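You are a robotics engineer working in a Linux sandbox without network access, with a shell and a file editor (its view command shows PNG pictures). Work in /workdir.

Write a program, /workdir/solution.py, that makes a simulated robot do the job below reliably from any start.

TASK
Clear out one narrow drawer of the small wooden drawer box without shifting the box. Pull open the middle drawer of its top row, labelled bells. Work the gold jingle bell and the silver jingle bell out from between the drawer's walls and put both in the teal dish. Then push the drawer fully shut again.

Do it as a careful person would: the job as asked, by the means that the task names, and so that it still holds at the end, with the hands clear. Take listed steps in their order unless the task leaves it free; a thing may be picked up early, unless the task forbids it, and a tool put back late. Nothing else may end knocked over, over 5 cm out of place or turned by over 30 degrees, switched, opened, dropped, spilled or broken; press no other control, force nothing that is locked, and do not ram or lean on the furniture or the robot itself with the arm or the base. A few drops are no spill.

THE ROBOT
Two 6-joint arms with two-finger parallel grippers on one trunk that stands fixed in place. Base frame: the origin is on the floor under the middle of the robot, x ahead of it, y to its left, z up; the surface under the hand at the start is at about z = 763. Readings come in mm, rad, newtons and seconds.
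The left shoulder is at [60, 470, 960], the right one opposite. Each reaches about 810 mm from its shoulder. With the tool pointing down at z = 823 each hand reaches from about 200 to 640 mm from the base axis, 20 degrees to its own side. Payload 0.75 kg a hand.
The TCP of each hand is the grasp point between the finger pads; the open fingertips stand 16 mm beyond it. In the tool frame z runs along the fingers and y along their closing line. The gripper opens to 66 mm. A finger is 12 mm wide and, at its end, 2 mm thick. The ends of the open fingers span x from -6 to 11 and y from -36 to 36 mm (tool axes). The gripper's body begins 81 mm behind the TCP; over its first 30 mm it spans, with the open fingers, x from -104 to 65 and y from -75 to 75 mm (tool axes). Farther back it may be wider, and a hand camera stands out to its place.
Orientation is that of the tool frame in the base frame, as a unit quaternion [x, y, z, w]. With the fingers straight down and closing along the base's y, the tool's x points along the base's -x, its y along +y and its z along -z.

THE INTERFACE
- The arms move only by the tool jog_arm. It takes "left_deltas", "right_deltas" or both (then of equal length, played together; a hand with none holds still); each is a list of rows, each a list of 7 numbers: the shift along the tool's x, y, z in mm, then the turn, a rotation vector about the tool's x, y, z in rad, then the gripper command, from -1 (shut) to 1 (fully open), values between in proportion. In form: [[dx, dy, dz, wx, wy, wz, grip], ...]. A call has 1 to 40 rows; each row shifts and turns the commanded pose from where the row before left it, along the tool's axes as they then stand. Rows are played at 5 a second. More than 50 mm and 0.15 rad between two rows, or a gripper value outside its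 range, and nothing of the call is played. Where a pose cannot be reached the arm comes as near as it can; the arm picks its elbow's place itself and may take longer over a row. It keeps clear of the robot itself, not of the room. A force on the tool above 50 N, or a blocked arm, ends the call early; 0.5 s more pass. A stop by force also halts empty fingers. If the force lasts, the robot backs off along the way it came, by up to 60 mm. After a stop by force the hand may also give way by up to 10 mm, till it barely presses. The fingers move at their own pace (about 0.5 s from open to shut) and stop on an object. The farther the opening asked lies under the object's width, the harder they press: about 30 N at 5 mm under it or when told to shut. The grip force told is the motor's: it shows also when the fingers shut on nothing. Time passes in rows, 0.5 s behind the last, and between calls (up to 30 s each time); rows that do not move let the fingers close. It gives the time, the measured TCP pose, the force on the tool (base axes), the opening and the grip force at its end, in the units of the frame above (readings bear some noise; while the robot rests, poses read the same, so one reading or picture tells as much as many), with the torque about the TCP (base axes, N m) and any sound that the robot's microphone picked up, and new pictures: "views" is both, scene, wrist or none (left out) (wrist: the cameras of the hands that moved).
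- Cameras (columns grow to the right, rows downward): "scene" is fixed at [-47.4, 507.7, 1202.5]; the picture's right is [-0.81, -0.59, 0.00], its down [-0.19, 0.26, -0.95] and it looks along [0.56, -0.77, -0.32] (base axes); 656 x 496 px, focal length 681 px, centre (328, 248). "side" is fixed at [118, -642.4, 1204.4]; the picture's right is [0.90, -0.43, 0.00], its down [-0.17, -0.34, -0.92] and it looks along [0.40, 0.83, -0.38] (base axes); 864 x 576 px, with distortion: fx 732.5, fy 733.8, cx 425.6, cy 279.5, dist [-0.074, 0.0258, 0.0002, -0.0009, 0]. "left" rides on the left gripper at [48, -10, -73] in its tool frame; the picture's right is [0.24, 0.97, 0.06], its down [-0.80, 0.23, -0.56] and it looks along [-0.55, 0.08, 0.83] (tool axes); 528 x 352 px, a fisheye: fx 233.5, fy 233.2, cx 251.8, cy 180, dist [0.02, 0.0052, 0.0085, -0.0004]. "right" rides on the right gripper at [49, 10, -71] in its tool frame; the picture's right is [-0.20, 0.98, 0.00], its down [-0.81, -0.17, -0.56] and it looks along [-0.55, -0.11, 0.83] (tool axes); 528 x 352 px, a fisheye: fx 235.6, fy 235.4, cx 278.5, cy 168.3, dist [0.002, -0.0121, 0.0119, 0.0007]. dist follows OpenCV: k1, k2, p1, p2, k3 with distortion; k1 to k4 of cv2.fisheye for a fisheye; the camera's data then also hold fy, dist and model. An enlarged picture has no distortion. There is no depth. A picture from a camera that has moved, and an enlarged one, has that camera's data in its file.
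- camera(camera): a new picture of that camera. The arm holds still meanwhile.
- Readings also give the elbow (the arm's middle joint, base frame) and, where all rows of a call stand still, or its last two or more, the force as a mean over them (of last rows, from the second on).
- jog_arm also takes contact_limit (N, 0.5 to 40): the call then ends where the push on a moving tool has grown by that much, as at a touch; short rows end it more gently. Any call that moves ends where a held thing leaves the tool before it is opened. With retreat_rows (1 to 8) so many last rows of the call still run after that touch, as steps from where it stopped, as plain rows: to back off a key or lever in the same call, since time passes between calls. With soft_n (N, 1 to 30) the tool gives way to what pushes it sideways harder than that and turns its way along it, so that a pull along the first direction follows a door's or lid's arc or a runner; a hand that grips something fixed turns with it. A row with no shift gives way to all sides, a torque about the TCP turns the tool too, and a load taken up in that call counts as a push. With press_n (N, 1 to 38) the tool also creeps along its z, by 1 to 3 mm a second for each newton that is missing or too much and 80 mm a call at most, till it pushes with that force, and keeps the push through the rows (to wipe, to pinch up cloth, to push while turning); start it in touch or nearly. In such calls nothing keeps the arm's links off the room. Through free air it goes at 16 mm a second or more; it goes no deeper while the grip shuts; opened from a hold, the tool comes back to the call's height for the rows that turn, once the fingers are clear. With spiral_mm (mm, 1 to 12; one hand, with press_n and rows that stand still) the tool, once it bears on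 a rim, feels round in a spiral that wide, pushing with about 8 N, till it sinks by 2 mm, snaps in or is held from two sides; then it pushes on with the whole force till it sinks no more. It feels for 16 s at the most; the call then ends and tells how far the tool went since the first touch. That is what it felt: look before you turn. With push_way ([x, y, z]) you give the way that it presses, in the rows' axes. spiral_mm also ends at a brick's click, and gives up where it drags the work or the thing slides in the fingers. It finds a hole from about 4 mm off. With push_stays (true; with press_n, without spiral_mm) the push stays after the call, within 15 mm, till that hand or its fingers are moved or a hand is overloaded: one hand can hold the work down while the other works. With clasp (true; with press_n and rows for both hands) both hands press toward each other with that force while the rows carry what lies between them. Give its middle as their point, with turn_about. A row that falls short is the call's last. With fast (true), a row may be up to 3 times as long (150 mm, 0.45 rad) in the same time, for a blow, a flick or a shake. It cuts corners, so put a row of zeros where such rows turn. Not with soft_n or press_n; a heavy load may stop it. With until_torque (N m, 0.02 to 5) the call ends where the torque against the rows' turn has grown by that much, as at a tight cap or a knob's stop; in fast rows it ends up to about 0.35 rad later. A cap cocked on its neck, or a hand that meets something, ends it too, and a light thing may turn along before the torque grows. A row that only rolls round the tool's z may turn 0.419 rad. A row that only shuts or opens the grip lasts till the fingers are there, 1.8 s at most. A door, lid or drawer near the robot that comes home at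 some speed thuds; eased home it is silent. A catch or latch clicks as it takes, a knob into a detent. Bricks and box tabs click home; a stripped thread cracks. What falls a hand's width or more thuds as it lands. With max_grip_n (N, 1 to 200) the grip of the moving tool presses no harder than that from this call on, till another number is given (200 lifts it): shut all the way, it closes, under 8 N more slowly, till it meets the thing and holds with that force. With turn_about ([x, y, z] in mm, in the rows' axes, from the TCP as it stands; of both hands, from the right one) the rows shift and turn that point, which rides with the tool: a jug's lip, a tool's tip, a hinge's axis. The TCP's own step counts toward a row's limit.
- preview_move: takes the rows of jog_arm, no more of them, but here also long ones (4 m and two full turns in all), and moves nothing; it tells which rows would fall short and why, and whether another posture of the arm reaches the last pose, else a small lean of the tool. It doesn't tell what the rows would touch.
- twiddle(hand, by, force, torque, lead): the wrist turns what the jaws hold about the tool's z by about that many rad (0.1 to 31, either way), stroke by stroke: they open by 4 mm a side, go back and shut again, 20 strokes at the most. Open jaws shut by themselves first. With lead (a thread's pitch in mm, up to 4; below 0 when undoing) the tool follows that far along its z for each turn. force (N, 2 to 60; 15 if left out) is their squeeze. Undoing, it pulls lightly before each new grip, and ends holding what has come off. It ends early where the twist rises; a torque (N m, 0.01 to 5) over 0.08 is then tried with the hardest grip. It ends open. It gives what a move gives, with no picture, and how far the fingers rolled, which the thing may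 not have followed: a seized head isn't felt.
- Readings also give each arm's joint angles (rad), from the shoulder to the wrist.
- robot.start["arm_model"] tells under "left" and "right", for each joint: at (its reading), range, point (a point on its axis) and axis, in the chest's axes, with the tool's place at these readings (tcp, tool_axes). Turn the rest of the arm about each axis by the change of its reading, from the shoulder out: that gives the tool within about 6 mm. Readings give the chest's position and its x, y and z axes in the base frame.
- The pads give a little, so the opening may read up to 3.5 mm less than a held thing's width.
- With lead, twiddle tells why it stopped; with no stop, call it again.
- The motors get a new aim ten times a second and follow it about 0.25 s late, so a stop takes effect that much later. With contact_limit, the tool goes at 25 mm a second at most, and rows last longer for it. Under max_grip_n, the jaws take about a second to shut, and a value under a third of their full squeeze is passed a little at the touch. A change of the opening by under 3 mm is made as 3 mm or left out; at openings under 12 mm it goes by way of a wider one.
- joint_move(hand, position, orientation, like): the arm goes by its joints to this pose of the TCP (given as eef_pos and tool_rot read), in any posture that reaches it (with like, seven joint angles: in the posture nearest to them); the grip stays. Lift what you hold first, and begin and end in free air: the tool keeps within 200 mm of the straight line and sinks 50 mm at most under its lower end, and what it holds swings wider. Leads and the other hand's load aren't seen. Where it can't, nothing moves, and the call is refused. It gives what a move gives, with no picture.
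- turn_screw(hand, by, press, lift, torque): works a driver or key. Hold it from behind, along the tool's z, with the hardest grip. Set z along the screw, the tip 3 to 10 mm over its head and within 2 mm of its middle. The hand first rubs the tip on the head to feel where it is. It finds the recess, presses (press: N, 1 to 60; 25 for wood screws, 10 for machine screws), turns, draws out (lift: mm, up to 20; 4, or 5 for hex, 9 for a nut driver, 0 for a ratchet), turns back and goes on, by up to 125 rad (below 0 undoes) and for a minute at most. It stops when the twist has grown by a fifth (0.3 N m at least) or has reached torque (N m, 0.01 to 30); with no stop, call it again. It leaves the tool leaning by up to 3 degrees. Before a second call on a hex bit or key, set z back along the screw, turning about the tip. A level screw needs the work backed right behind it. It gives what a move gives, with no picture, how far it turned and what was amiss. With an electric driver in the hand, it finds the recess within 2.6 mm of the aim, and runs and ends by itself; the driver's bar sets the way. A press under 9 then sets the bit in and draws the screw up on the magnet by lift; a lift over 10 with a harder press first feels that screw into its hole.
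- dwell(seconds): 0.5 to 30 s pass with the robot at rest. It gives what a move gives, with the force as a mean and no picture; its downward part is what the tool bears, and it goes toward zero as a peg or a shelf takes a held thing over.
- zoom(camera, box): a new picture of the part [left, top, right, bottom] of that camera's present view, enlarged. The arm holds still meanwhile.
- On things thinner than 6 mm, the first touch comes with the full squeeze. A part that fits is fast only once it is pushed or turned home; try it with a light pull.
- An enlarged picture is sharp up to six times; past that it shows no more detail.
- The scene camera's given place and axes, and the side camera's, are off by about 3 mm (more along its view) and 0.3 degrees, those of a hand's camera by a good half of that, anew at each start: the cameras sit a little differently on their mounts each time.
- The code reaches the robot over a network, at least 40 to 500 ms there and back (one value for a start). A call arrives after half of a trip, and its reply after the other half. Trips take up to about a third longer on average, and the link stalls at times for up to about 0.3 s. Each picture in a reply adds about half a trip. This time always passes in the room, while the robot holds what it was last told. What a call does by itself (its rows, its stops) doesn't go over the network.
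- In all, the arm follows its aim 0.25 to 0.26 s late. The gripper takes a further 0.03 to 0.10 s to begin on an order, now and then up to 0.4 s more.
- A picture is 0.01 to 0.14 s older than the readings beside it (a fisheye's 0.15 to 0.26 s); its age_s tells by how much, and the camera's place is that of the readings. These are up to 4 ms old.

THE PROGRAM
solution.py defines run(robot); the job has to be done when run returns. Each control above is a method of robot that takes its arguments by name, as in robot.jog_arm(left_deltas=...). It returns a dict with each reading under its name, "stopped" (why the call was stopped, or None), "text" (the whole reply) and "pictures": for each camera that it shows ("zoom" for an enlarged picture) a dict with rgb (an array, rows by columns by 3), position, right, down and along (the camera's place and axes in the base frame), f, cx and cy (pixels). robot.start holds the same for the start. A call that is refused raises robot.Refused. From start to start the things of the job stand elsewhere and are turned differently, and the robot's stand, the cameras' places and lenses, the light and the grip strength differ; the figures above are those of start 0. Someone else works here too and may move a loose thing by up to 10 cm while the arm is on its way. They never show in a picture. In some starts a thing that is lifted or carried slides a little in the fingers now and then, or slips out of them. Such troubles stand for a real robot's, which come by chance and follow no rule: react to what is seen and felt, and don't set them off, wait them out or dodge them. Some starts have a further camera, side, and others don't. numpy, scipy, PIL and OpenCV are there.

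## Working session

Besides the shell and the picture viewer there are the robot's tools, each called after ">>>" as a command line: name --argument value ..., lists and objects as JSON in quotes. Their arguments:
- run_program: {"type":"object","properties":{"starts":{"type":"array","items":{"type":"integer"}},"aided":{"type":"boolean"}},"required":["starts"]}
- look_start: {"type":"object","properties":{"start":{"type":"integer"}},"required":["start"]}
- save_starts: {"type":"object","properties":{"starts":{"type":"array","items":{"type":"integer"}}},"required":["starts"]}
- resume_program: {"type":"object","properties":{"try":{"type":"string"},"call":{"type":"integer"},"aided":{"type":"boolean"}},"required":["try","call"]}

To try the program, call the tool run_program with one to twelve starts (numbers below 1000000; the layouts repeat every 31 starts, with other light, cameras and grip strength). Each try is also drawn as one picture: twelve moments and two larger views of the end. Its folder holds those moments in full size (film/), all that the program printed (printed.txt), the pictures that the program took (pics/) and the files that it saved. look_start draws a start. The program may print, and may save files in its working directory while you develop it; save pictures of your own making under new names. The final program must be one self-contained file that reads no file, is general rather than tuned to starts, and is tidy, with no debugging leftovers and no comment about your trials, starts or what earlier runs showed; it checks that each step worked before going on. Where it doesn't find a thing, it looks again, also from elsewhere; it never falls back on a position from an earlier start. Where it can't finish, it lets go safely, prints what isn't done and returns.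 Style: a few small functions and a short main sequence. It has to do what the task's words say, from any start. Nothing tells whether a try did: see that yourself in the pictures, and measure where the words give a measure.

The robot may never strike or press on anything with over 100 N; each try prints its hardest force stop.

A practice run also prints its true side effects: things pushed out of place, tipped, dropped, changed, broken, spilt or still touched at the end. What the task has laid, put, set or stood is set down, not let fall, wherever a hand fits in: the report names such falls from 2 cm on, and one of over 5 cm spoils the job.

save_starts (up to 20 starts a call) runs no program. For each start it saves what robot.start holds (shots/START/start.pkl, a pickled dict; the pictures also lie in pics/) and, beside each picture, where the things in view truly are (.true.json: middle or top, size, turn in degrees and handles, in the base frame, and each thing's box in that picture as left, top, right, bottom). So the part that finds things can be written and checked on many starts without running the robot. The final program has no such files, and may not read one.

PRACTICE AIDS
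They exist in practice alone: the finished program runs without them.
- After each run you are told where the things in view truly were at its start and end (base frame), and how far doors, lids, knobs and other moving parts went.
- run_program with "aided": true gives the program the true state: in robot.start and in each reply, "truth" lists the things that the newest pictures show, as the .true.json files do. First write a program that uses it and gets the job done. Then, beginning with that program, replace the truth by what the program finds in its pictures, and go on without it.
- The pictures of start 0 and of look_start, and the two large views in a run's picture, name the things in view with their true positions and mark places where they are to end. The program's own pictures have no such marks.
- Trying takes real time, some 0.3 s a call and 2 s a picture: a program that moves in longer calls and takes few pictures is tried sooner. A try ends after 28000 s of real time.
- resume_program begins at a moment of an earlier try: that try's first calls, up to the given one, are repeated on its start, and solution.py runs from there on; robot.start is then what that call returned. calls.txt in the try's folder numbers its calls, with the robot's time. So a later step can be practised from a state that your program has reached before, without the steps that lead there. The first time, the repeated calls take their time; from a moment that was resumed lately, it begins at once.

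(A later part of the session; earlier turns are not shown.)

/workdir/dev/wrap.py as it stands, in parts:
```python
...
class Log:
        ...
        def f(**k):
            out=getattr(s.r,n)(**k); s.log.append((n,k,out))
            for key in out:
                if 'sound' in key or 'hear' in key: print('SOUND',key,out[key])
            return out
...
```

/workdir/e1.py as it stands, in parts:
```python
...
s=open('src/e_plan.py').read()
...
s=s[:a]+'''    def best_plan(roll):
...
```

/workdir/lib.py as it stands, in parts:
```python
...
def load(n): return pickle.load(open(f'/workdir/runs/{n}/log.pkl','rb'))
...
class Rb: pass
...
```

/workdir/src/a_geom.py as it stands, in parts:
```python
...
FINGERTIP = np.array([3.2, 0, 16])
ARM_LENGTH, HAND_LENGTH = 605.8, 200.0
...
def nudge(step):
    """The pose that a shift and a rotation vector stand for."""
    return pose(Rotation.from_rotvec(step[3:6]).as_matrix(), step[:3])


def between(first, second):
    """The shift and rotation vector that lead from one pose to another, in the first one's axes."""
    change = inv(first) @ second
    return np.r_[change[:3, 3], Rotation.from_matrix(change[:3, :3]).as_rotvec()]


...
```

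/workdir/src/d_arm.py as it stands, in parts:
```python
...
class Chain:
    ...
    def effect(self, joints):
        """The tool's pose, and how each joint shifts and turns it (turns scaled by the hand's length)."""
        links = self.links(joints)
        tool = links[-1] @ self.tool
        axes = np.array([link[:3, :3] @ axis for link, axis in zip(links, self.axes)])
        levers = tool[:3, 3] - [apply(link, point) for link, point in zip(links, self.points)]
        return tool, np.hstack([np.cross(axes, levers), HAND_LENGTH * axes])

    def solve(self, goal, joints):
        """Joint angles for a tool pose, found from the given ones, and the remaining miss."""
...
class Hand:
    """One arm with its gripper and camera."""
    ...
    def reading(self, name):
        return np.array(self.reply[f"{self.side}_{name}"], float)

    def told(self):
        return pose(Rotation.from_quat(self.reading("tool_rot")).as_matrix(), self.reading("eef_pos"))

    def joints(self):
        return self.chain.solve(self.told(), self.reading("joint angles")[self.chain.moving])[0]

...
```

>>> run_program --starts '[3003,2031,3002,3006,3007]' --aided true

```text
start 3003: the program ran to its end; ended at 733 s after 391 calls; force stops 0; side effects: none; picture: runs/024_start3003/film.png
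truly, at the start (base frame, mm): bells drawer middle [524.0, 43.0, 840.0], slid to 0.0 (shut 0.0, open 95.0); sorting dish middle [372.0, -149.0, 769.0], turned 76.0 degrees; small drawer box middle [534.0, 44.0, 819.0], turned -89.0 degrees; buttons drawer middle [522.0, 137.0, 840.0], slid to 0.0 (shut 0.0, open 95.0); twine spool middle [504.0, -33.0, 843.0], turned -89.0 degrees; foam drawer middle [522.0, 137.0, 779.0], slid to 0.0 (shut 0.0, open 95.0); twine drawer middle [527.0, -50.0, 840.0], slid to 0.0 (shut 0.0, open 95.0); gems drawer middle [524.0, 43.0, 779.0], slid to 0.0 (shut 0.0, open 95.0); enamel dot backing film middle [532.0, 246.0, 756.0], turned -75.0 degrees; spare drawer middle [527.0, -50.0, 779.0], slid to 0.0 (shut 0.0, open 95.0); blue pulpboard tag middle [516.0, 347.0, 756.0], turned -45.0 degrees; cream pulpboard tag middle [437.0, 399.0, 756.0], turned -86.0 degrees; ink pad lid middle [638.0, -251.0, 768.0], turned -72.0 degrees; cocoa card middle [555.0, -408.0, 763.0], turned -87.0 degrees
truly, at the end (base frame, mm): bells drawer middle [524.0, 43.0, 840.0], slid to 0.0 (shut 0.0, open 95.0); jingle bell middle [372.0, -137.0, 768.0], turned 88.0 degrees; sorting dish middle [372.0, -150.0, 769.0], turned 76.0 degrees; jingle bell middle [372.0, -164.0, 766.0], turned 27.0 degrees; small drawer box middle [533.0, 43.0, 819.0], turned -89.0 degrees; cream pulpboard tag middle [437.0, 399.0, 756.0], turned -86.0 degrees; blue pulpboard tag middle [516.0, 347.0, 756.0], turned -45.0 degrees; cocoa card middle [555.0, -408.0, 763.0], turned -87.0 degrees; enamel dot backing film middle [532.0, 246.0, 756.0], turned -75.0 degrees; pull tab middle [580.0, -484.0, 763.0], slid to 0.0 (shut 0.0, open 12.0); buttons drawer middle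 [522.0, 136.0, 840.0], slid to 0.0 (shut 0.0, open 95.0); clear stamp block middle [568.0, -555.0, 769.0], turned -88.0 degrees
truly, parts that move: bells drawer slides from 0 (shut) to 95 (open) mm: 0 at the start, 0 to 93.7 on the way, 0 at the end; buttons drawer slides from 0 (shut) to 95 (open) mm: 0 at the start, 0 to 0 on the way, 0 at the end; foam drawer slides from 0 (shut) to 95 (open) mm: 0 at the start, 0 to 0 on the way, 0 at the end; twine drawer slides from 0 (shut) to 95 (open) mm: 0 at the start, 0 to 0 on the way, 0 at the end; gems drawer slides from 0 (shut) to 95 (open) mm: 0 at the start, 0 to 0 on the way, 0 at the end; spare drawer slides from 0 (shut) to 95 (open) mm: 0 at the start, 0 to 0 on the way, 0 at the end; pull tab slides from 0 (shut) to 12 (open) mm: 0 at the start, 0 to 0 on the way, 0 at the end; stamp press lid turns from 0 (shut) to 186 (open) degrees: -1.2 at the start, -1.2 to -1.2 on the way, -1.2 at the end

start 2031: the program ran to its end; ended at 475 s after 257 calls; force stops 3, the hardest at 50 N; side effects: none; picture: runs/024_start2031/film.png
truly, at the start (base frame, mm): bells drawer middle [551.0, -2.0, 835.0], slid to 0.0 (shut 0.0, open 95.0); sorting dish middle [361.0, -135.0, 764.0], turned -8.0 degrees; small drawer box middle [560.0, -2.0, 814.0], turned -93.0 degrees; buttons drawer middle [555.0, 91.0, 835.0], slid to 0.0 (shut 0.0, open 95.0); twine drawer middle [546.0, -95.0, 835.0], slid to 0.0 (shut 0.0, open 95.0); foam drawer middle [555.0, 91.0, 774.0], slid to 0.0 (shut 0.0, open 95.0); enamel dot backing film middle [516.0, 212.0, 751.0], turned -133.0 degrees; spare drawer middle [546.0, -95.0, 774.0], slid to 0.0 (shut 0.0, open 95.0); gems drawer middle [551.0, -2.0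, 774.0], slid to 0.0 (shut 0.0, open 95.0); cream pulpboard tag middle [486.0, 353.0, 751.0], turned -123.0 degrees; blue pulpboard tag middle [557.0, 296.0, 751.0], turned -141.0 degrees; ink pad lid middle [642.0, -304.0, 763.0], turned -76.0 degrees; cocoa card middle [546.0, -455.0, 758.0], turned -91.0 degrees
truly, at the end (base frame, mm): bells drawer middle [529.0, 5.0, 835.0], slid to 9.3 (shut 0.0, open 95.0); jingle bell middle [370.0, -150.0, 764.0], turned -29.0 degrees; sorting dish middle [361.0, -132.0, 764.0], turned -8.0 degrees; jingle bell middle [374.0, -114.0, 764.0], turned -147.0 degrees; small drawer box middle [548.0, 4.0, 814.0], turned -93.0 degrees; cream pulpboard tag middle [486.0, 353.0, 751.0], turned -123.0 degrees; cocoa card middle [546.0, -455.0, 758.0], turned -91.0 degrees; pull tab middle [566.0, -532.0, 758.0], slid to -0.0 (shut 0.0, open 12.0); clear stamp block middle [548.0, -602.0, 764.0], turned -92.0 degrees; blue pulpboard tag middle [557.0, 296.0, 751.0], turned -141.0 degrees; enamel dot backing film middle [516.0, 212.0, 751.0], turned -133.0 degrees; glass craft mat middle [619.0, -469.0, 754.0], turned -93.0 degrees
truly, parts that move: bells drawer slides from 0 (shut) to 95 (open) mm: 0 at the start, 0 to 91.2 on the way, 9.3 at the end; buttons drawer slides from 0 (shut) to 95 (open) mm: 0 at the start, 0 to 0 on the way, 0 at the end; twine drawer slides from 0 (shut) to 95 (open) mm: 0 at the start, 0 to 0 on the way, 0 at the end; foam drawer slides from 0 (shut) to 95 (open) mm: 0 at the start, 0 to 0 on the way, 0 at the end; spare drawer slides from 0 (shut) to 95 (open) mm: 0 at the start, 0 to 0 on the way, -0 at the end; gems drawer slides from 0 (shut) to 95 (open) mm: 0 at the start, 0 to 0 on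 the way, 0 at the end; pull tab slides from 0 (shut) to 12 (open) mm: -0 at the start, -0 to -0 on the way, -0 at the end; press crank turns from 0 (shut) to 1080 (open) degrees: 0 at the start, 0 to 0 on the way, 0 at the end

start 3002: the program ran to its end; ended at 606 s after 324 calls; force stops 0; side effects: none; picture: runs/024_start3002/film.png
truly, at the start (base frame, mm): bells drawer middle [634.0, -18.0, 846.0], slid to 0.0 (shut 0.0, open 95.0); sorting dish middle [464.0, -176.0, 775.0], turned 116.0 degrees; small drawer box middle [644.0, -18.0, 825.0], turned -93.0 degrees; buttons drawer middle [639.0, 75.0, 846.0], slid to 0.0 (shut 0.0, open 95.0); twine spool middle [607.0, -93.0, 848.0], turned -93.0 degrees; foam drawer middle [639.0, 75.0, 785.0], slid to 0.0 (shut 0.0, open 95.0); gems drawer middle [634.0, -18.0, 785.0], slid to 0.0 (shut 0.0, open 95.0); enamel dot backing film middle [615.0, 200.0, 762.0], turned -120.0 degrees; twine drawer middle [629.0, -111.0, 846.0], slid to 0.0 (shut 0.0, open 95.0); spare drawer middle [629.0, -111.0, 785.0], slid to 0.0 (shut 0.0, open 95.0); blue pulpboard tag middle [606.0, 284.0, 762.0], turned -118.0 degrees
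truly, at the end (base frame, mm): bells drawer middle [628.0, -14.0, 846.0], slid to 0.0 (shut 0.0, open 95.0); jingle bell middle [454.0, -163.0, 774.0], turned 152.0 degrees; sorting dish middle [463.0, -177.0, 775.0], turned 115.0 degrees; jingle bell middle [460.0, -189.0, 774.0], turned 15.0 degrees; small drawer box middle [638.0, -15.0, 825.0], turned -92.0 degrees; cocoa card middle [629.0, -471.0, 769.0], turned -91.0 degrees
truly, parts that move: bells drawer slides from 0 (shut) to 95 (open) mm: 0 at the start, 0 to 92 on the way, 0 at the end; buttons drawer slides from 0 (shut) to 95 (open) mm: 0 at the start, 0 to 0 on the way, 0 at the end; foam drawer slides from 0 (shut) to 95 (open) mm: 0 at the start, 0 to 0 on the way, 0 at the end; gems drawer slides from 0 (shut) to 95 (open) mm: 0 at the start, 0 to 0 on the way, 0 at the end; twine drawer slides from 0 (shut) to 95 (open) mm: 0 at the start, 0 to 0 on the way, 0 at the end; spare drawer slides from 0 (shut) to 95 (open) mm: 0 at the start, 0 to 0 on the way, 0 at the end; press crank turns from 0 (shut) to 1080 (open) degrees: 0 at the start, 0 to 0 on the way, 0 at the end; stamp press lid turns from 0 (shut) to 186 (open) degrees: -1.2 at the start, -1.2 to -1.2 on the way, -1.2 at the end

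start 3006: the program ran to its end; ended at 640 s after 351 calls; force stops 0; side effects: none; picture: runs/024_start3006/film.png
truly, at the start (base frame, mm): bells drawer middle [592.0, 2.0, 850.0], slid to 0.0 (shut 0.0, open 95.0); sorting dish middle [418.0, -149.0, 778.0], turned 94.0 degrees; small drawer box middle [602.0, 3.0, 830.0], turned -87.0 degrees; twine drawer middle [598.0, -91.0, 850.0], slid to 0.0 (shut 0.0, open 95.0); buttons drawer middle [586.0, 95.0, 850.0], slid to 0.0 (shut 0.0, open 95.0); spare drawer middle [598.0, -91.0, 789.0], slid to 0.0 (shut 0.0, open 95.0); large enamel dot middle [529.0, 226.0, 768.0], turned -61.0 degrees; large enamel dot middle [540.0, 232.0, 768.0], turned -61.0 degrees; foam drawer middle [586.0, 95.0, 789.0], slid to 0.0 (shut 0.0, open 95.0); large enamel dot middle [550.0, 237.0, 768.0], turned -61.0 degrees; enamel dot backing film middle [563.0, 212.0, 766.0], turned -61.0 degrees; cocoa card middle [638.0, -449.0, 774.0], turned -85.0 degrees; large enamel dot middle [560.0, 243.0, 768.0], turned -61.0 degrees; ink pad lid middle [716.0, -288.0, 779.0], turned -70.0 degrees; gems drawer middle [592.0, 2.0, 789.0], slid to 0.0 (shut 0.0, open 95.0); blue pulpboard tag middle [571.0, 308.0, 767.0], turned -33.0 degrees
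truly, at the end (base frame, mm): bells drawer middle [589.0, 4.0, 850.0], slid to 0.1 (shut 0.0, open 95.0); jingle bell middle [412.0, -136.0, 779.0], turned -29.0 degrees; sorting dish middle [418.0, -148.0, 778.0], turned 94.0 degrees; jingle bell middle [428.0, -164.0, 779.0], turned 42.0 degrees; small drawer box middle [599.0, 5.0, 830.0], turned -86.0 degrees; cream pulpboard tag middle [568.0, 380.0, 767.0], turned -82.0 degrees; large enamel dot middle [529.0, 226.0, 768.0], turned -61.0 degrees; blue pulpboard tag middle [571.0, 308.0, 767.0], turned -33.0 degrees; large enamel dot middle [540.0, 232.0, 768.0], turned -61.0 degrees; large enamel dot middle [550.0, 237.0, 768.0], turned -61.0 degrees; cocoa card middle [638.0, -449.0, 774.0], turned -85.0 degrees; enamel dot backing film middle [563.0, 212.0, 766.0], turned -61.0 degrees
truly, parts that move: bells drawer slides from 0 (shut) to 95 (open) mm: 0 at the start, 0 to 92.8 on the way, 0.1 at the end; twine drawer slides from 0 (shut) to 95 (open) mm: 0 at the start, 0 to 0 on the way, 0 at the end; buttons drawer slides from 0 (shut) to 95 (open) mm: 0 at the start, 0 to 0 on the way, 0 at the end; spare drawer slides from 0 (shut) to 95 (open) mm: 0 at the start, 0 to 0 on the way, 0 at the end; foam drawer slides from 0 (shut) to 95 (open) mm: 0 at the start, 0 to 0 on the way, 0 at the end; gems drawer slides from 0 (shut) to 95 (open) mm: 0 at the start, 0 to 0 on the way, 0 at the end; stamp press lid turns from 0 (shut) to 186 (open) degrees: -1.2 at the start, -1.2 to -1.2 on the way, -1.2 at the end; press crank turns from 0 (shut) to 1080 (open) degrees: 0 at the start, 0 to 0 on the way, 0 at the end

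start 3007: the program ran to its end; ended at 343 s after 183 calls; force stops 0; side effects: none; picture: runs/024_start3007/film.png
truly, at the start (base frame, mm): bells drawer middle [592.0, 27.0, 847.0], slid to 0.0 (shut 0.0, open 95.0); sorting dish middle [423.0, -119.0, 775.0], turned -132.0 degrees; small drawer box middle [601.0, 27.0, 827.0], turned -88.0 degrees; buttons drawer middle [589.0, 120.0, 847.0], slid to 0.0 (shut 0.0, open 95.0); enamel dot backing film middle [506.0, 242.0, 763.0], turned -85.0 degrees; foam drawer middle [589.0, 120.0, 786.0], slid to 0.0 (shut 0.0, open 95.0); gems drawer middle [592.0, 27.0, 786.0], slid to 0.0 (shut 0.0, open 95.0); twine drawer middle [595.0, -66.0, 847.0], slid to 0.0 (shut 0.0, open 95.0); blue pulpboard tag middle [512.0, 345.0, 764.0], turned -54.0 degrees; spare drawer middle [595.0, -66.0, 786.0], slid to 0.0 (shut 0.0, open 95.0)
truly, at the end (base frame, mm): bells drawer middle [589.0, 25.0, 847.0], slid to 0.0 (shut 0.0, open 95.0); jingle bell middle [404.0, -137.0, 776.0], turned -75.0 degrees; sorting dish middle [422.0, -120.0, 775.0], turned -132.0 degrees; jingle bell middle [433.0, -131.0, 776.0], turned 12.0 degrees; small drawer box middle [599.0, 25.0, 827.0], turned -88.0 degrees; blue pulpboard tag middle [512.0, 345.0, 764.0], turned -54.0 degrees; large enamel dot middle [481.0, 268.0, 765.0], turned -85.0 degrees; small enamel dot middle [482.0, 257.0, 765.0], turned -85.0 degrees; large enamel dot middle [492.0, 269.0, 765.0], turned -85.0 degrees; small enamel dot middle [483.0, 248.0, 765.0], turned -85.0 degrees; small enamel dot middle [494.0, 258.0, 765.0], turned -85.0 degrees; large enamel dot middle [504.0, 270.0, 765.0], turned -85.0 degrees; small enamel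 dot middle [484.0, 239.0, 765.0], turned -85.0 degrees; small enamel dot middle [494.0, 249.0, 765.0], turned -85.0 degrees; small enamel dot middle [505.0, 259.0, 765.0], turned -85.0 degrees; large enamel dot middle [515.0, 271.0, 765.0], turned -85.0 degrees
truly, parts that move: bells drawer slides from 0 (shut) to 95 (open) mm: 0 at the start, 0 to 95 on the way, 0 at the end; buttons drawer slides from 0 (shut) to 95 (open) mm: 0 at the start, 0 to 0.6 on the way, 0.6 at the end; foam drawer slides from 0 (shut) to 95 (open) mm: 0 at the start, 0 to 0.2 on the way, 0.2 at the end; gems drawer slides from 0 (shut) to 95 (open) mm: 0 at the start, 0 to 0 on the way, 0 at the end; twine drawer slides from 0 (shut) to 95 (open) mm: 0 at the start, 0 to 0 on the way, 0 at the end; spare drawer slides from 0 (shut) to 95 (open) mm: 0 at the start, 0 to 0 on the way, 0 at the end; stamp press lid turns from 0 (shut) to 186 (open) degrees: -1.2 at the start, -1.2 to -1.2 on the way, -1.2 at the end; press crank turns from 0 (shut) to 1080 (open) degrees: 0 at the start, 0 to 0 on the way, 0 at the end
```

```bash
cd /workdir
cat > dk.sh <<'E'
#!/bin/bash
# knob phases of a run, compact
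awk '/grip 0 1[45]/{p=1} p{print} /grip 36|## let fall/{p=0}' runs/$1/out.txt | grep -vE 'sight|plan|dish|label' | sed -E 's/(jing|sort) \[[^]]*\] [0-9]+ ?//g; s/ +/ /g; s/ gap.*# / #/; s/ move (.) \[[^]]*\] err/\1/; s/ TRUTH #[0-9]+ bell \[[^]]*\]/ S/; s/ -2[01]\.[0-9]? ?\] [0-9]+/]/; s/smal//; s/\.[0-9]? +([^]]*\] #)/ \1/' | cut -c1-90 | awk '{printf "%s%s", $0, (/^ S|grip/?"\n":" | ")}'
E
chmod +x dk.sh; ./dk.sh 024_start2031 | cut -c1-230 | head -60
```

```text
 grip 0 15.0 33.1
 S 0.0  [ 69.1 0.2]
r [ 5.3 -1.4 0.1] F [17 25. -7.1] #44 |  leg lag 5.3 crept 1.9 drag 0.0 |  S 0.0  [ 67.1 -0.9]
l [-2.2 -0.8 0.1] F [ 20 -19. 25.3] #45 | r [ 5.4 -1.6 0.1] F [21 25.3 -7.3] #46 |  leg lag 5.4 crept 2.5 drag 1.8 |  S 1.7  [ 66.1 -0.9]
l [-2.5 -1. 0.1] F [-5 -3.2 23.1] #47 | r [ 3. -1.2 -0.1] F [23 17.7 -6.4] #48 |  leg lag 3.0 crept 2.5 drag 3.6 |  S 5.2  [ 66.1 -0.9]
l [-2.5 -0.8 0.1] F [-12 -1.1 24. ] #49 | r [ 0.9 -1. -0.1] F [21 17.8 -4.2] #50 |  leg lag 0.9 crept 2.6 drag 4.6 |  S 11.1  [ 66.1 -0.9]
l [-3. -0.4 0.3] F [-20 7. 22.8] #51 | r [-0. -0.1 -0.2] F [21 16.3 -0.7] #52 |  leg lag -0.0 crept 3.2 drag 4.9 |  S 31.3  [ 65.1 -1.]
l [-3.7 -0.1 0. ] F [-15 2.5 17.5] #53 | r [-1.1 1. -0.5] F [18 17.9 -1.8] #54 |  leg lag -1.1 crept 4.1 drag 4.8 |  S 75.9  [ 64.1 -0.]
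l [-4.9 0.2 0.1] F [ 13 -19.2 18.4] #55 | r [-2.7 1.5 -0.7] F [18 21.6 -1.6] #56 |  S 91.1  [ 63.1 0.9]
l [-5.2 0.1 -0. ] F [ 1 -6.6 10.1] #57 | r [-0.3 -0.2 0.1] F [ 6 6.5 -0.3] #58 | l [-5.5 0.4 -0.1] F [-10 7. 1.5] #59 | r [-0.7 -0.1 0.6] F [ 3 13.9 0.5] #60 |  grip 36 36.1 0.1
 grip 0 15.6 32.9
 S 91.2  [ 63.1 0.9]
r [ 0.6 -0.1 1. ] F [ 2 2.3 -7.2] #113 | r [-0.2 -2.1 0.7] F [-0 -1.4 -7.7] #114 |  S 91.2  [ 63.1 0.9]
r [ 0.5 -1.5 -2.4] F [11 15.6 -1.5] #115 | SOUND heard thud |  grip 30 29.7 0.0
## let fall 0.4621526571921063 |  grip 0 15.0 32.8
 S 91.1  [ 62.1 0.8]
STOP stopped in row 4 (left hand): the force on the tool passed its limit at 50 N (the rea | l [-3.9 -1.1 -0. ] F [-1 -0.5 0. ] #180 |  grip 36 35.9 0.0
 grip 0 15.0 33.6
 S 91.1  [ 60. 2.7]
l [-1.8 1.9 0. ] F [17 -6.1 27. ] #210 | r [-0.4 0.4 -0. ] F [-16 -11.6 4.8] #211 |  leg lag 0.4 crept -1.9 drag 4.5 |  S 82.9  [ 58.9 3.7]
l [-2.5 2. 0.1] F [ 4 1.5 15.7] #212 | r [-0.8 0.5 0.2] F [-19 -16.2 4.7] #213 |  leg lag 0.8 crept -2.7 drag 4.6 |  S 62.4  [ 58.9 3.7]
l [-2.7 2.4 0.1] F [-5 11.2 21. ] #214 | r [-2.5 1.4 0.4] F [-21 -16.9 4.5] #215 |  leg lag 2.5 crept -2.8 drag 4.9 |  S 20.1  [ 58.9 3.7]
STOP stopped in row 2 (left hand): the force on the tool passed its limit at 50 N (the rea | l [-3. 1.4 -0.3] F [ 4 -3.5 1.4] #216 |  grip 36 35.9 0.0
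 grip 0 15.0 32.9
 S 19.5  [ 57.9 3.6]
l [-2. 2.7 -0.2] F [ 33 -16.3 31.2] #240 | r [-0.4 1.1 0.2] F [-18 -6.8 3.5] #241 |  leg lag 0.4 crept -2.1 drag 5.8 |  S 10.7  [ 56.8 5.6]
STOP stopped in row 2 (left hand): the force on the tool passed its limit at 50 N (the rea | l [-3.3 1.5 -0.3] F [ 9 -7.5 0.3] #242 |  grip 36 35.9 0.1
```

```bash
cd /workdir && cat > t47.py <<'E'
from lib import *
np.set_printoptions(precision=2)
def series(run,side):
    log=load(run); r=Rb(); r.start=log[0][2]; h=Hand(r,side); aim=h.aim; out=[]
    for i,(n,k,o) in enumerate(log):
        if n=='jog_arm' and side+'_deltas' in k:
            for row in k[side+'_deltas']: aim=aim@nudge(np.array(row[:6]))
        if n=='jog_arm':
            if o['stopped']: break
            h.reply=o; q=h.joints(); qc=h.chain.solve(aim,q)[0]; E=h.chain.effect(q)[1]
            tau=-(E[:,:3]@h.reading('ft_force')+E[:,3:]/HAND_LENGTH@h.reading('moment')*1000)
            out.append((i,side+'_deltas' in k,qc-q,tau,q,E,h.told()))
    return out,log
if __name__=='__main__':
  for run in sys.argv[1:]:
    for side in ('left','right'):
        S,_=series(run,side); S=[s for s in S if s[1]]; D=np.array([s[2] for s in S]); T=np.array([s[3] for s in S]); Q=np.array([s[4] for s in S]); Ez=np.array([s[5][:,2] for s in S])
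        row=[]
        for j in range(6):
            A=np.c_[D[:,j],np.ones(len(D)),Ez[:,j]]; c=np.linalg.lstsq(A,T[:,j],rcond=1e-9)[0]
            row.append('%.0f(%.2f)'%(c[0]/1e3,np.std(T[:,j]-A@c)/np.std(T[:,j])))
        print(run,side,len(S),*row)
E
python t47.py 024_start3002 024_start3006 021_start2031
```

```text
024_start3002 left 63 119(0.80) 160(0.65) 279(0.63) 16(0.96) 78(0.95) 2(0.97)
024_start3002 right 152 20(1.00) 15(0.97) 310(0.63) 31(0.93) -43(1.00) 0(1.00)
024_start3006 left 64 11(1.00) 94(0.86) 345(0.63) 11(0.88) 87(0.98) 2(0.97)
024_start3006 right 147 -42(0.99) 17(0.94) 375(0.67) 10(0.95) 44(0.99) 1(1.00)
021_start2031 left 46 162(0.40) 176(0.43) 418(0.51) 68(0.52) 104(0.90) 4(0.93)
021_start2031 right 49 92(0.71) 51(0.79) 265(0.70) 97(0.57) 244(0.87) 4(0.93)
```

```bash
cd /workdir && cat > t48.py <<'E'
from t47 import *
np.set_printoptions(precision=1)
D=[];T=[]
for run in ('024_start3002','024_start3006','021_start2031','021_start12','024_start3007'):
    for side in ('left','right'):
        S,_=series(run,side)
        for a,b in zip(S,S[1:]):
            if norm(between(a[6],b[6])*[1,1,1,200,200,200])<25: D.append(b[2]-a[2]); T.append(b[3]-a[3])
D=np.array(D);T=np.array(T); print(len(D))
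for j in range(6):
    k=(D[:,j]@T[:,j])/(D[:,j]@D[:,j]); k2=(T[:,j]@T[:,j])/(D[:,j]@T[:,j]); print(j+1,'%.0f..%.0f'%(k/1e3,k2/1e3),'sd tau %.0f'%T[:,j].std())
S,log=series('024_start2031','left')
for s in S:
    if 30<s[0]<66:
        E=s[5]; tip=E[:,:3]+np.cross(E[:,3:]/200,s[6][:3,:3]@FINGERTIP)
        print(s[0],int(s[1]),'d',(s[2]*1000).round(),'tau',(s[3]/1000).round(2).tolist(),'pos',s[6][:3,3])
print(tip, s[4])
E
python t48.py | sed -E 's/\. / /g; s/\.\]/]/g; s/ +/ /g'
```

```text
1051
1 38..2282 sd tau 953
2 113..320 sd tau 2568
3 323..733 sd tau 3068
4 40..294 sd tau 332
5 111..1238 sd tau 2160
6 3..104 sd tau 51
32 0 d [-10 -14 -7 5 5 -11] tau [0.01, 0.3, 3.62, -0.05, 2.37, -0.03] pos [ 265.5 412.2 1048.7]
33 1 d [ 3 -12 -15 -0 3 -6] tau [-0.48, -2.85, -6.62, 0.04, -4.44, 0.02] pos [551.5 95.4 953.5]
34 1 d [ 2 -51 -17 1 2 -0] tau [0.43, -4.84, -3.07, 0.14, -0.53, 0.02] pos [551.9 95 955.1]
35 1 d [ -1 -10 -17 1 1 -1] tau [-0.77, -3.46, -6.93, -0.02, -5.21, 0.01] pos [582.2 71.4 897.4]
36 1 d [ -0 -9 6 -2 -11 2] tau [0.15, 7.47, 6.29, -0.15, 2.67, -0.06] pos [584.3 70.6 891.8]
37 1 d [-0 21 21 1 16 -3] tau [-0.3, 10.1, 6.68, 0.06, 2.42, 0.16] pos [584.3 71 892 ]
38 0 d [-0 21 20 1 17 -5] tau [-0.55, 10.33, 6.64, -0.03, 2.26, 0.11] pos [584.3 71.1 892 ]
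39 0 d [-0 21 20 1 17 -5] tau [-0.95, 10.21, 6.53, -0.15, 2.22, 0.1] pos [584.3 71.1 892 ]
41 0 d [-0 21 20 1 17 -5] tau [-0.16, 10.01, 6.41, 0.02, 2.19, 0.09] pos [584.3 71.1 892 ]
42 0 d [-0 21 20 1 17 -5] tau [-0.56, 10.23, 6.47, -0.09, 2.14, 0.07] pos [584.3 71.1 892 ]
43 0 d [-0 22 19 1 17 -6] tau [-0.43, 10.37, 6.5, -0.0, 2.12, 0.13] pos [584.2 71.1 892 ]
44 0 d [-2 23 19 -3 11 -4] tau [-0.51, 11.38, 7.09, -0.1, 2.2, 0.04] pos [582.3 70.2 892 ]
45 1 d [-14 39 12 -10 20 -3] tau [-1.89, 18.21, 15.34, -0.82, 6.86, -0.06] pos [582.1 70.3 892.1]
46 0 d [-15 40 11 -10 21 -4] tau [-2.1, 18.42, 14.75, -0.82, 6.31, -0.02] pos [581.8 70.1 892.1]
47 1 d [-23 51 16 -17 22 -4] tau [-3.98, 15.78, 9.15, -1.19, 2.33, -0.01] pos [581.8 70.1 892.1]
48 0 d [-23 51 14 -17 23 -3] tau [-4.61, 15.62, 8.97, -1.18, 2.22, 0.11] pos [581.8 70.3 892 ]
49 1 d [-27 58 17 -21 24 -3] tau [-5.55, 15.91, 8.1, -1.61, 1.22, 0.02] pos [581.8 70.3 892.1]
50 0 d [-27 58 15 -21 25 -3] tau [-4.76, 16.27, 8.21, -1.38, 1.17, 0.05] pos [581.7 70.4 892 ]
51 1 d [-27 59 14 -18 18 -6] tau [-4.71, 14.33, 5.17, -1.38, -0.97, 0.03] pos [581.3 70.7 892.3]
52 0 d [-27 61 12 -18 19 -6] tau [-4.58, 19.01, 11.75, -1.57, 3.34, -0.09] pos [581.1 70.8 892.3]
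53 1 d [-26 38 14 -20 13 -4] tau [-4.92, 11.24, 4.5, -1.25, -0.29, 0.07] pos [580.5 71 892.1]
54 0 d [-27 38 15 -19 10 -3] tau [-4.14, 12.69, 5.53, -1.19, 0.05, -0.01] pos [580.1 71.2 892.1]
55 1 d [-23 18 9 -18 9 -4] tau [-4.51, 13.33, 11.65, -1.35, 5.38, -0.0] pos [579.3 71.4 892.2]
56 0 d [-23 19 8 -18 10 -4] tau [-3.96, 12.79, 10.97, -1.18, 5.05, 0.02] pos [579.1 71.4 892.2]
57 1 d [-14 4 -4 -3 3 -6] tau [-2.85, 6.94, 4.96, -0.72, 1.76, 0.03] pos [579 71.3 892.1]
58 0 d [-13 4 -4 -6 3 -2] tau [-2.7, 6.68, 4.98, -0.8, 1.96, -0.02] pos [579 71.2 892.1]
59 1 d [ -1 -9 -10 -4 -1 2] tau [-0.4, 0.02, -2.18, 0.04, -2.22, 0.02] pos [578.7 71.6 892.1]
60 0 d [ 1 -11 -8 -5 -3 4] tau [-0.44, 0.05, -2.14, -0.08, -2.18, -0.03] pos [579.5 72.3 892.1]
61 0 d [ 1 -11 -8 -5 -3 4] tau [-0.63, 0.74, -1.82, -0.12, -2.17, -0.02] pos [579.5 72.3 892.1]
62 0 d [ 1 -11 -8 -5 -3 4] tau [-1.08, 0.1, -2.27, -0.24, -2.35, -0.01] pos [579.5 72.3 892.1]
63 0 d [ 1 -11 -8 -5 -3 4] tau [0.19, 0.42, -1.88, 0.1, -2.08, -0.0] pos [579.5 72.3 892.1]
64 1 d [ -1 -49 -14 -0 -3 -3] tau [-0.77, 0.35, 4.3, -0.34, 3.93, -0.05] pos [579.6 72.1 892.3]
65 1 d [ -1 -46 -33 -1 18 -2] tau [0.07, -5.43, -3.56, 0.02, -0.89, -0.05] pos [578.4 72.6 908.7]
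[[-400.4 -521.3 -0 ]
 [ -53.6 40 -657.3]
 [-173.1 129.1 -390.2]
 [-112.3 -151.7 9.5]
 [-160 112.7 -90.8]
 [ -2 -2.3 0.1]] [ 0.6 0.9 0.8 0 1 -0 ]
```

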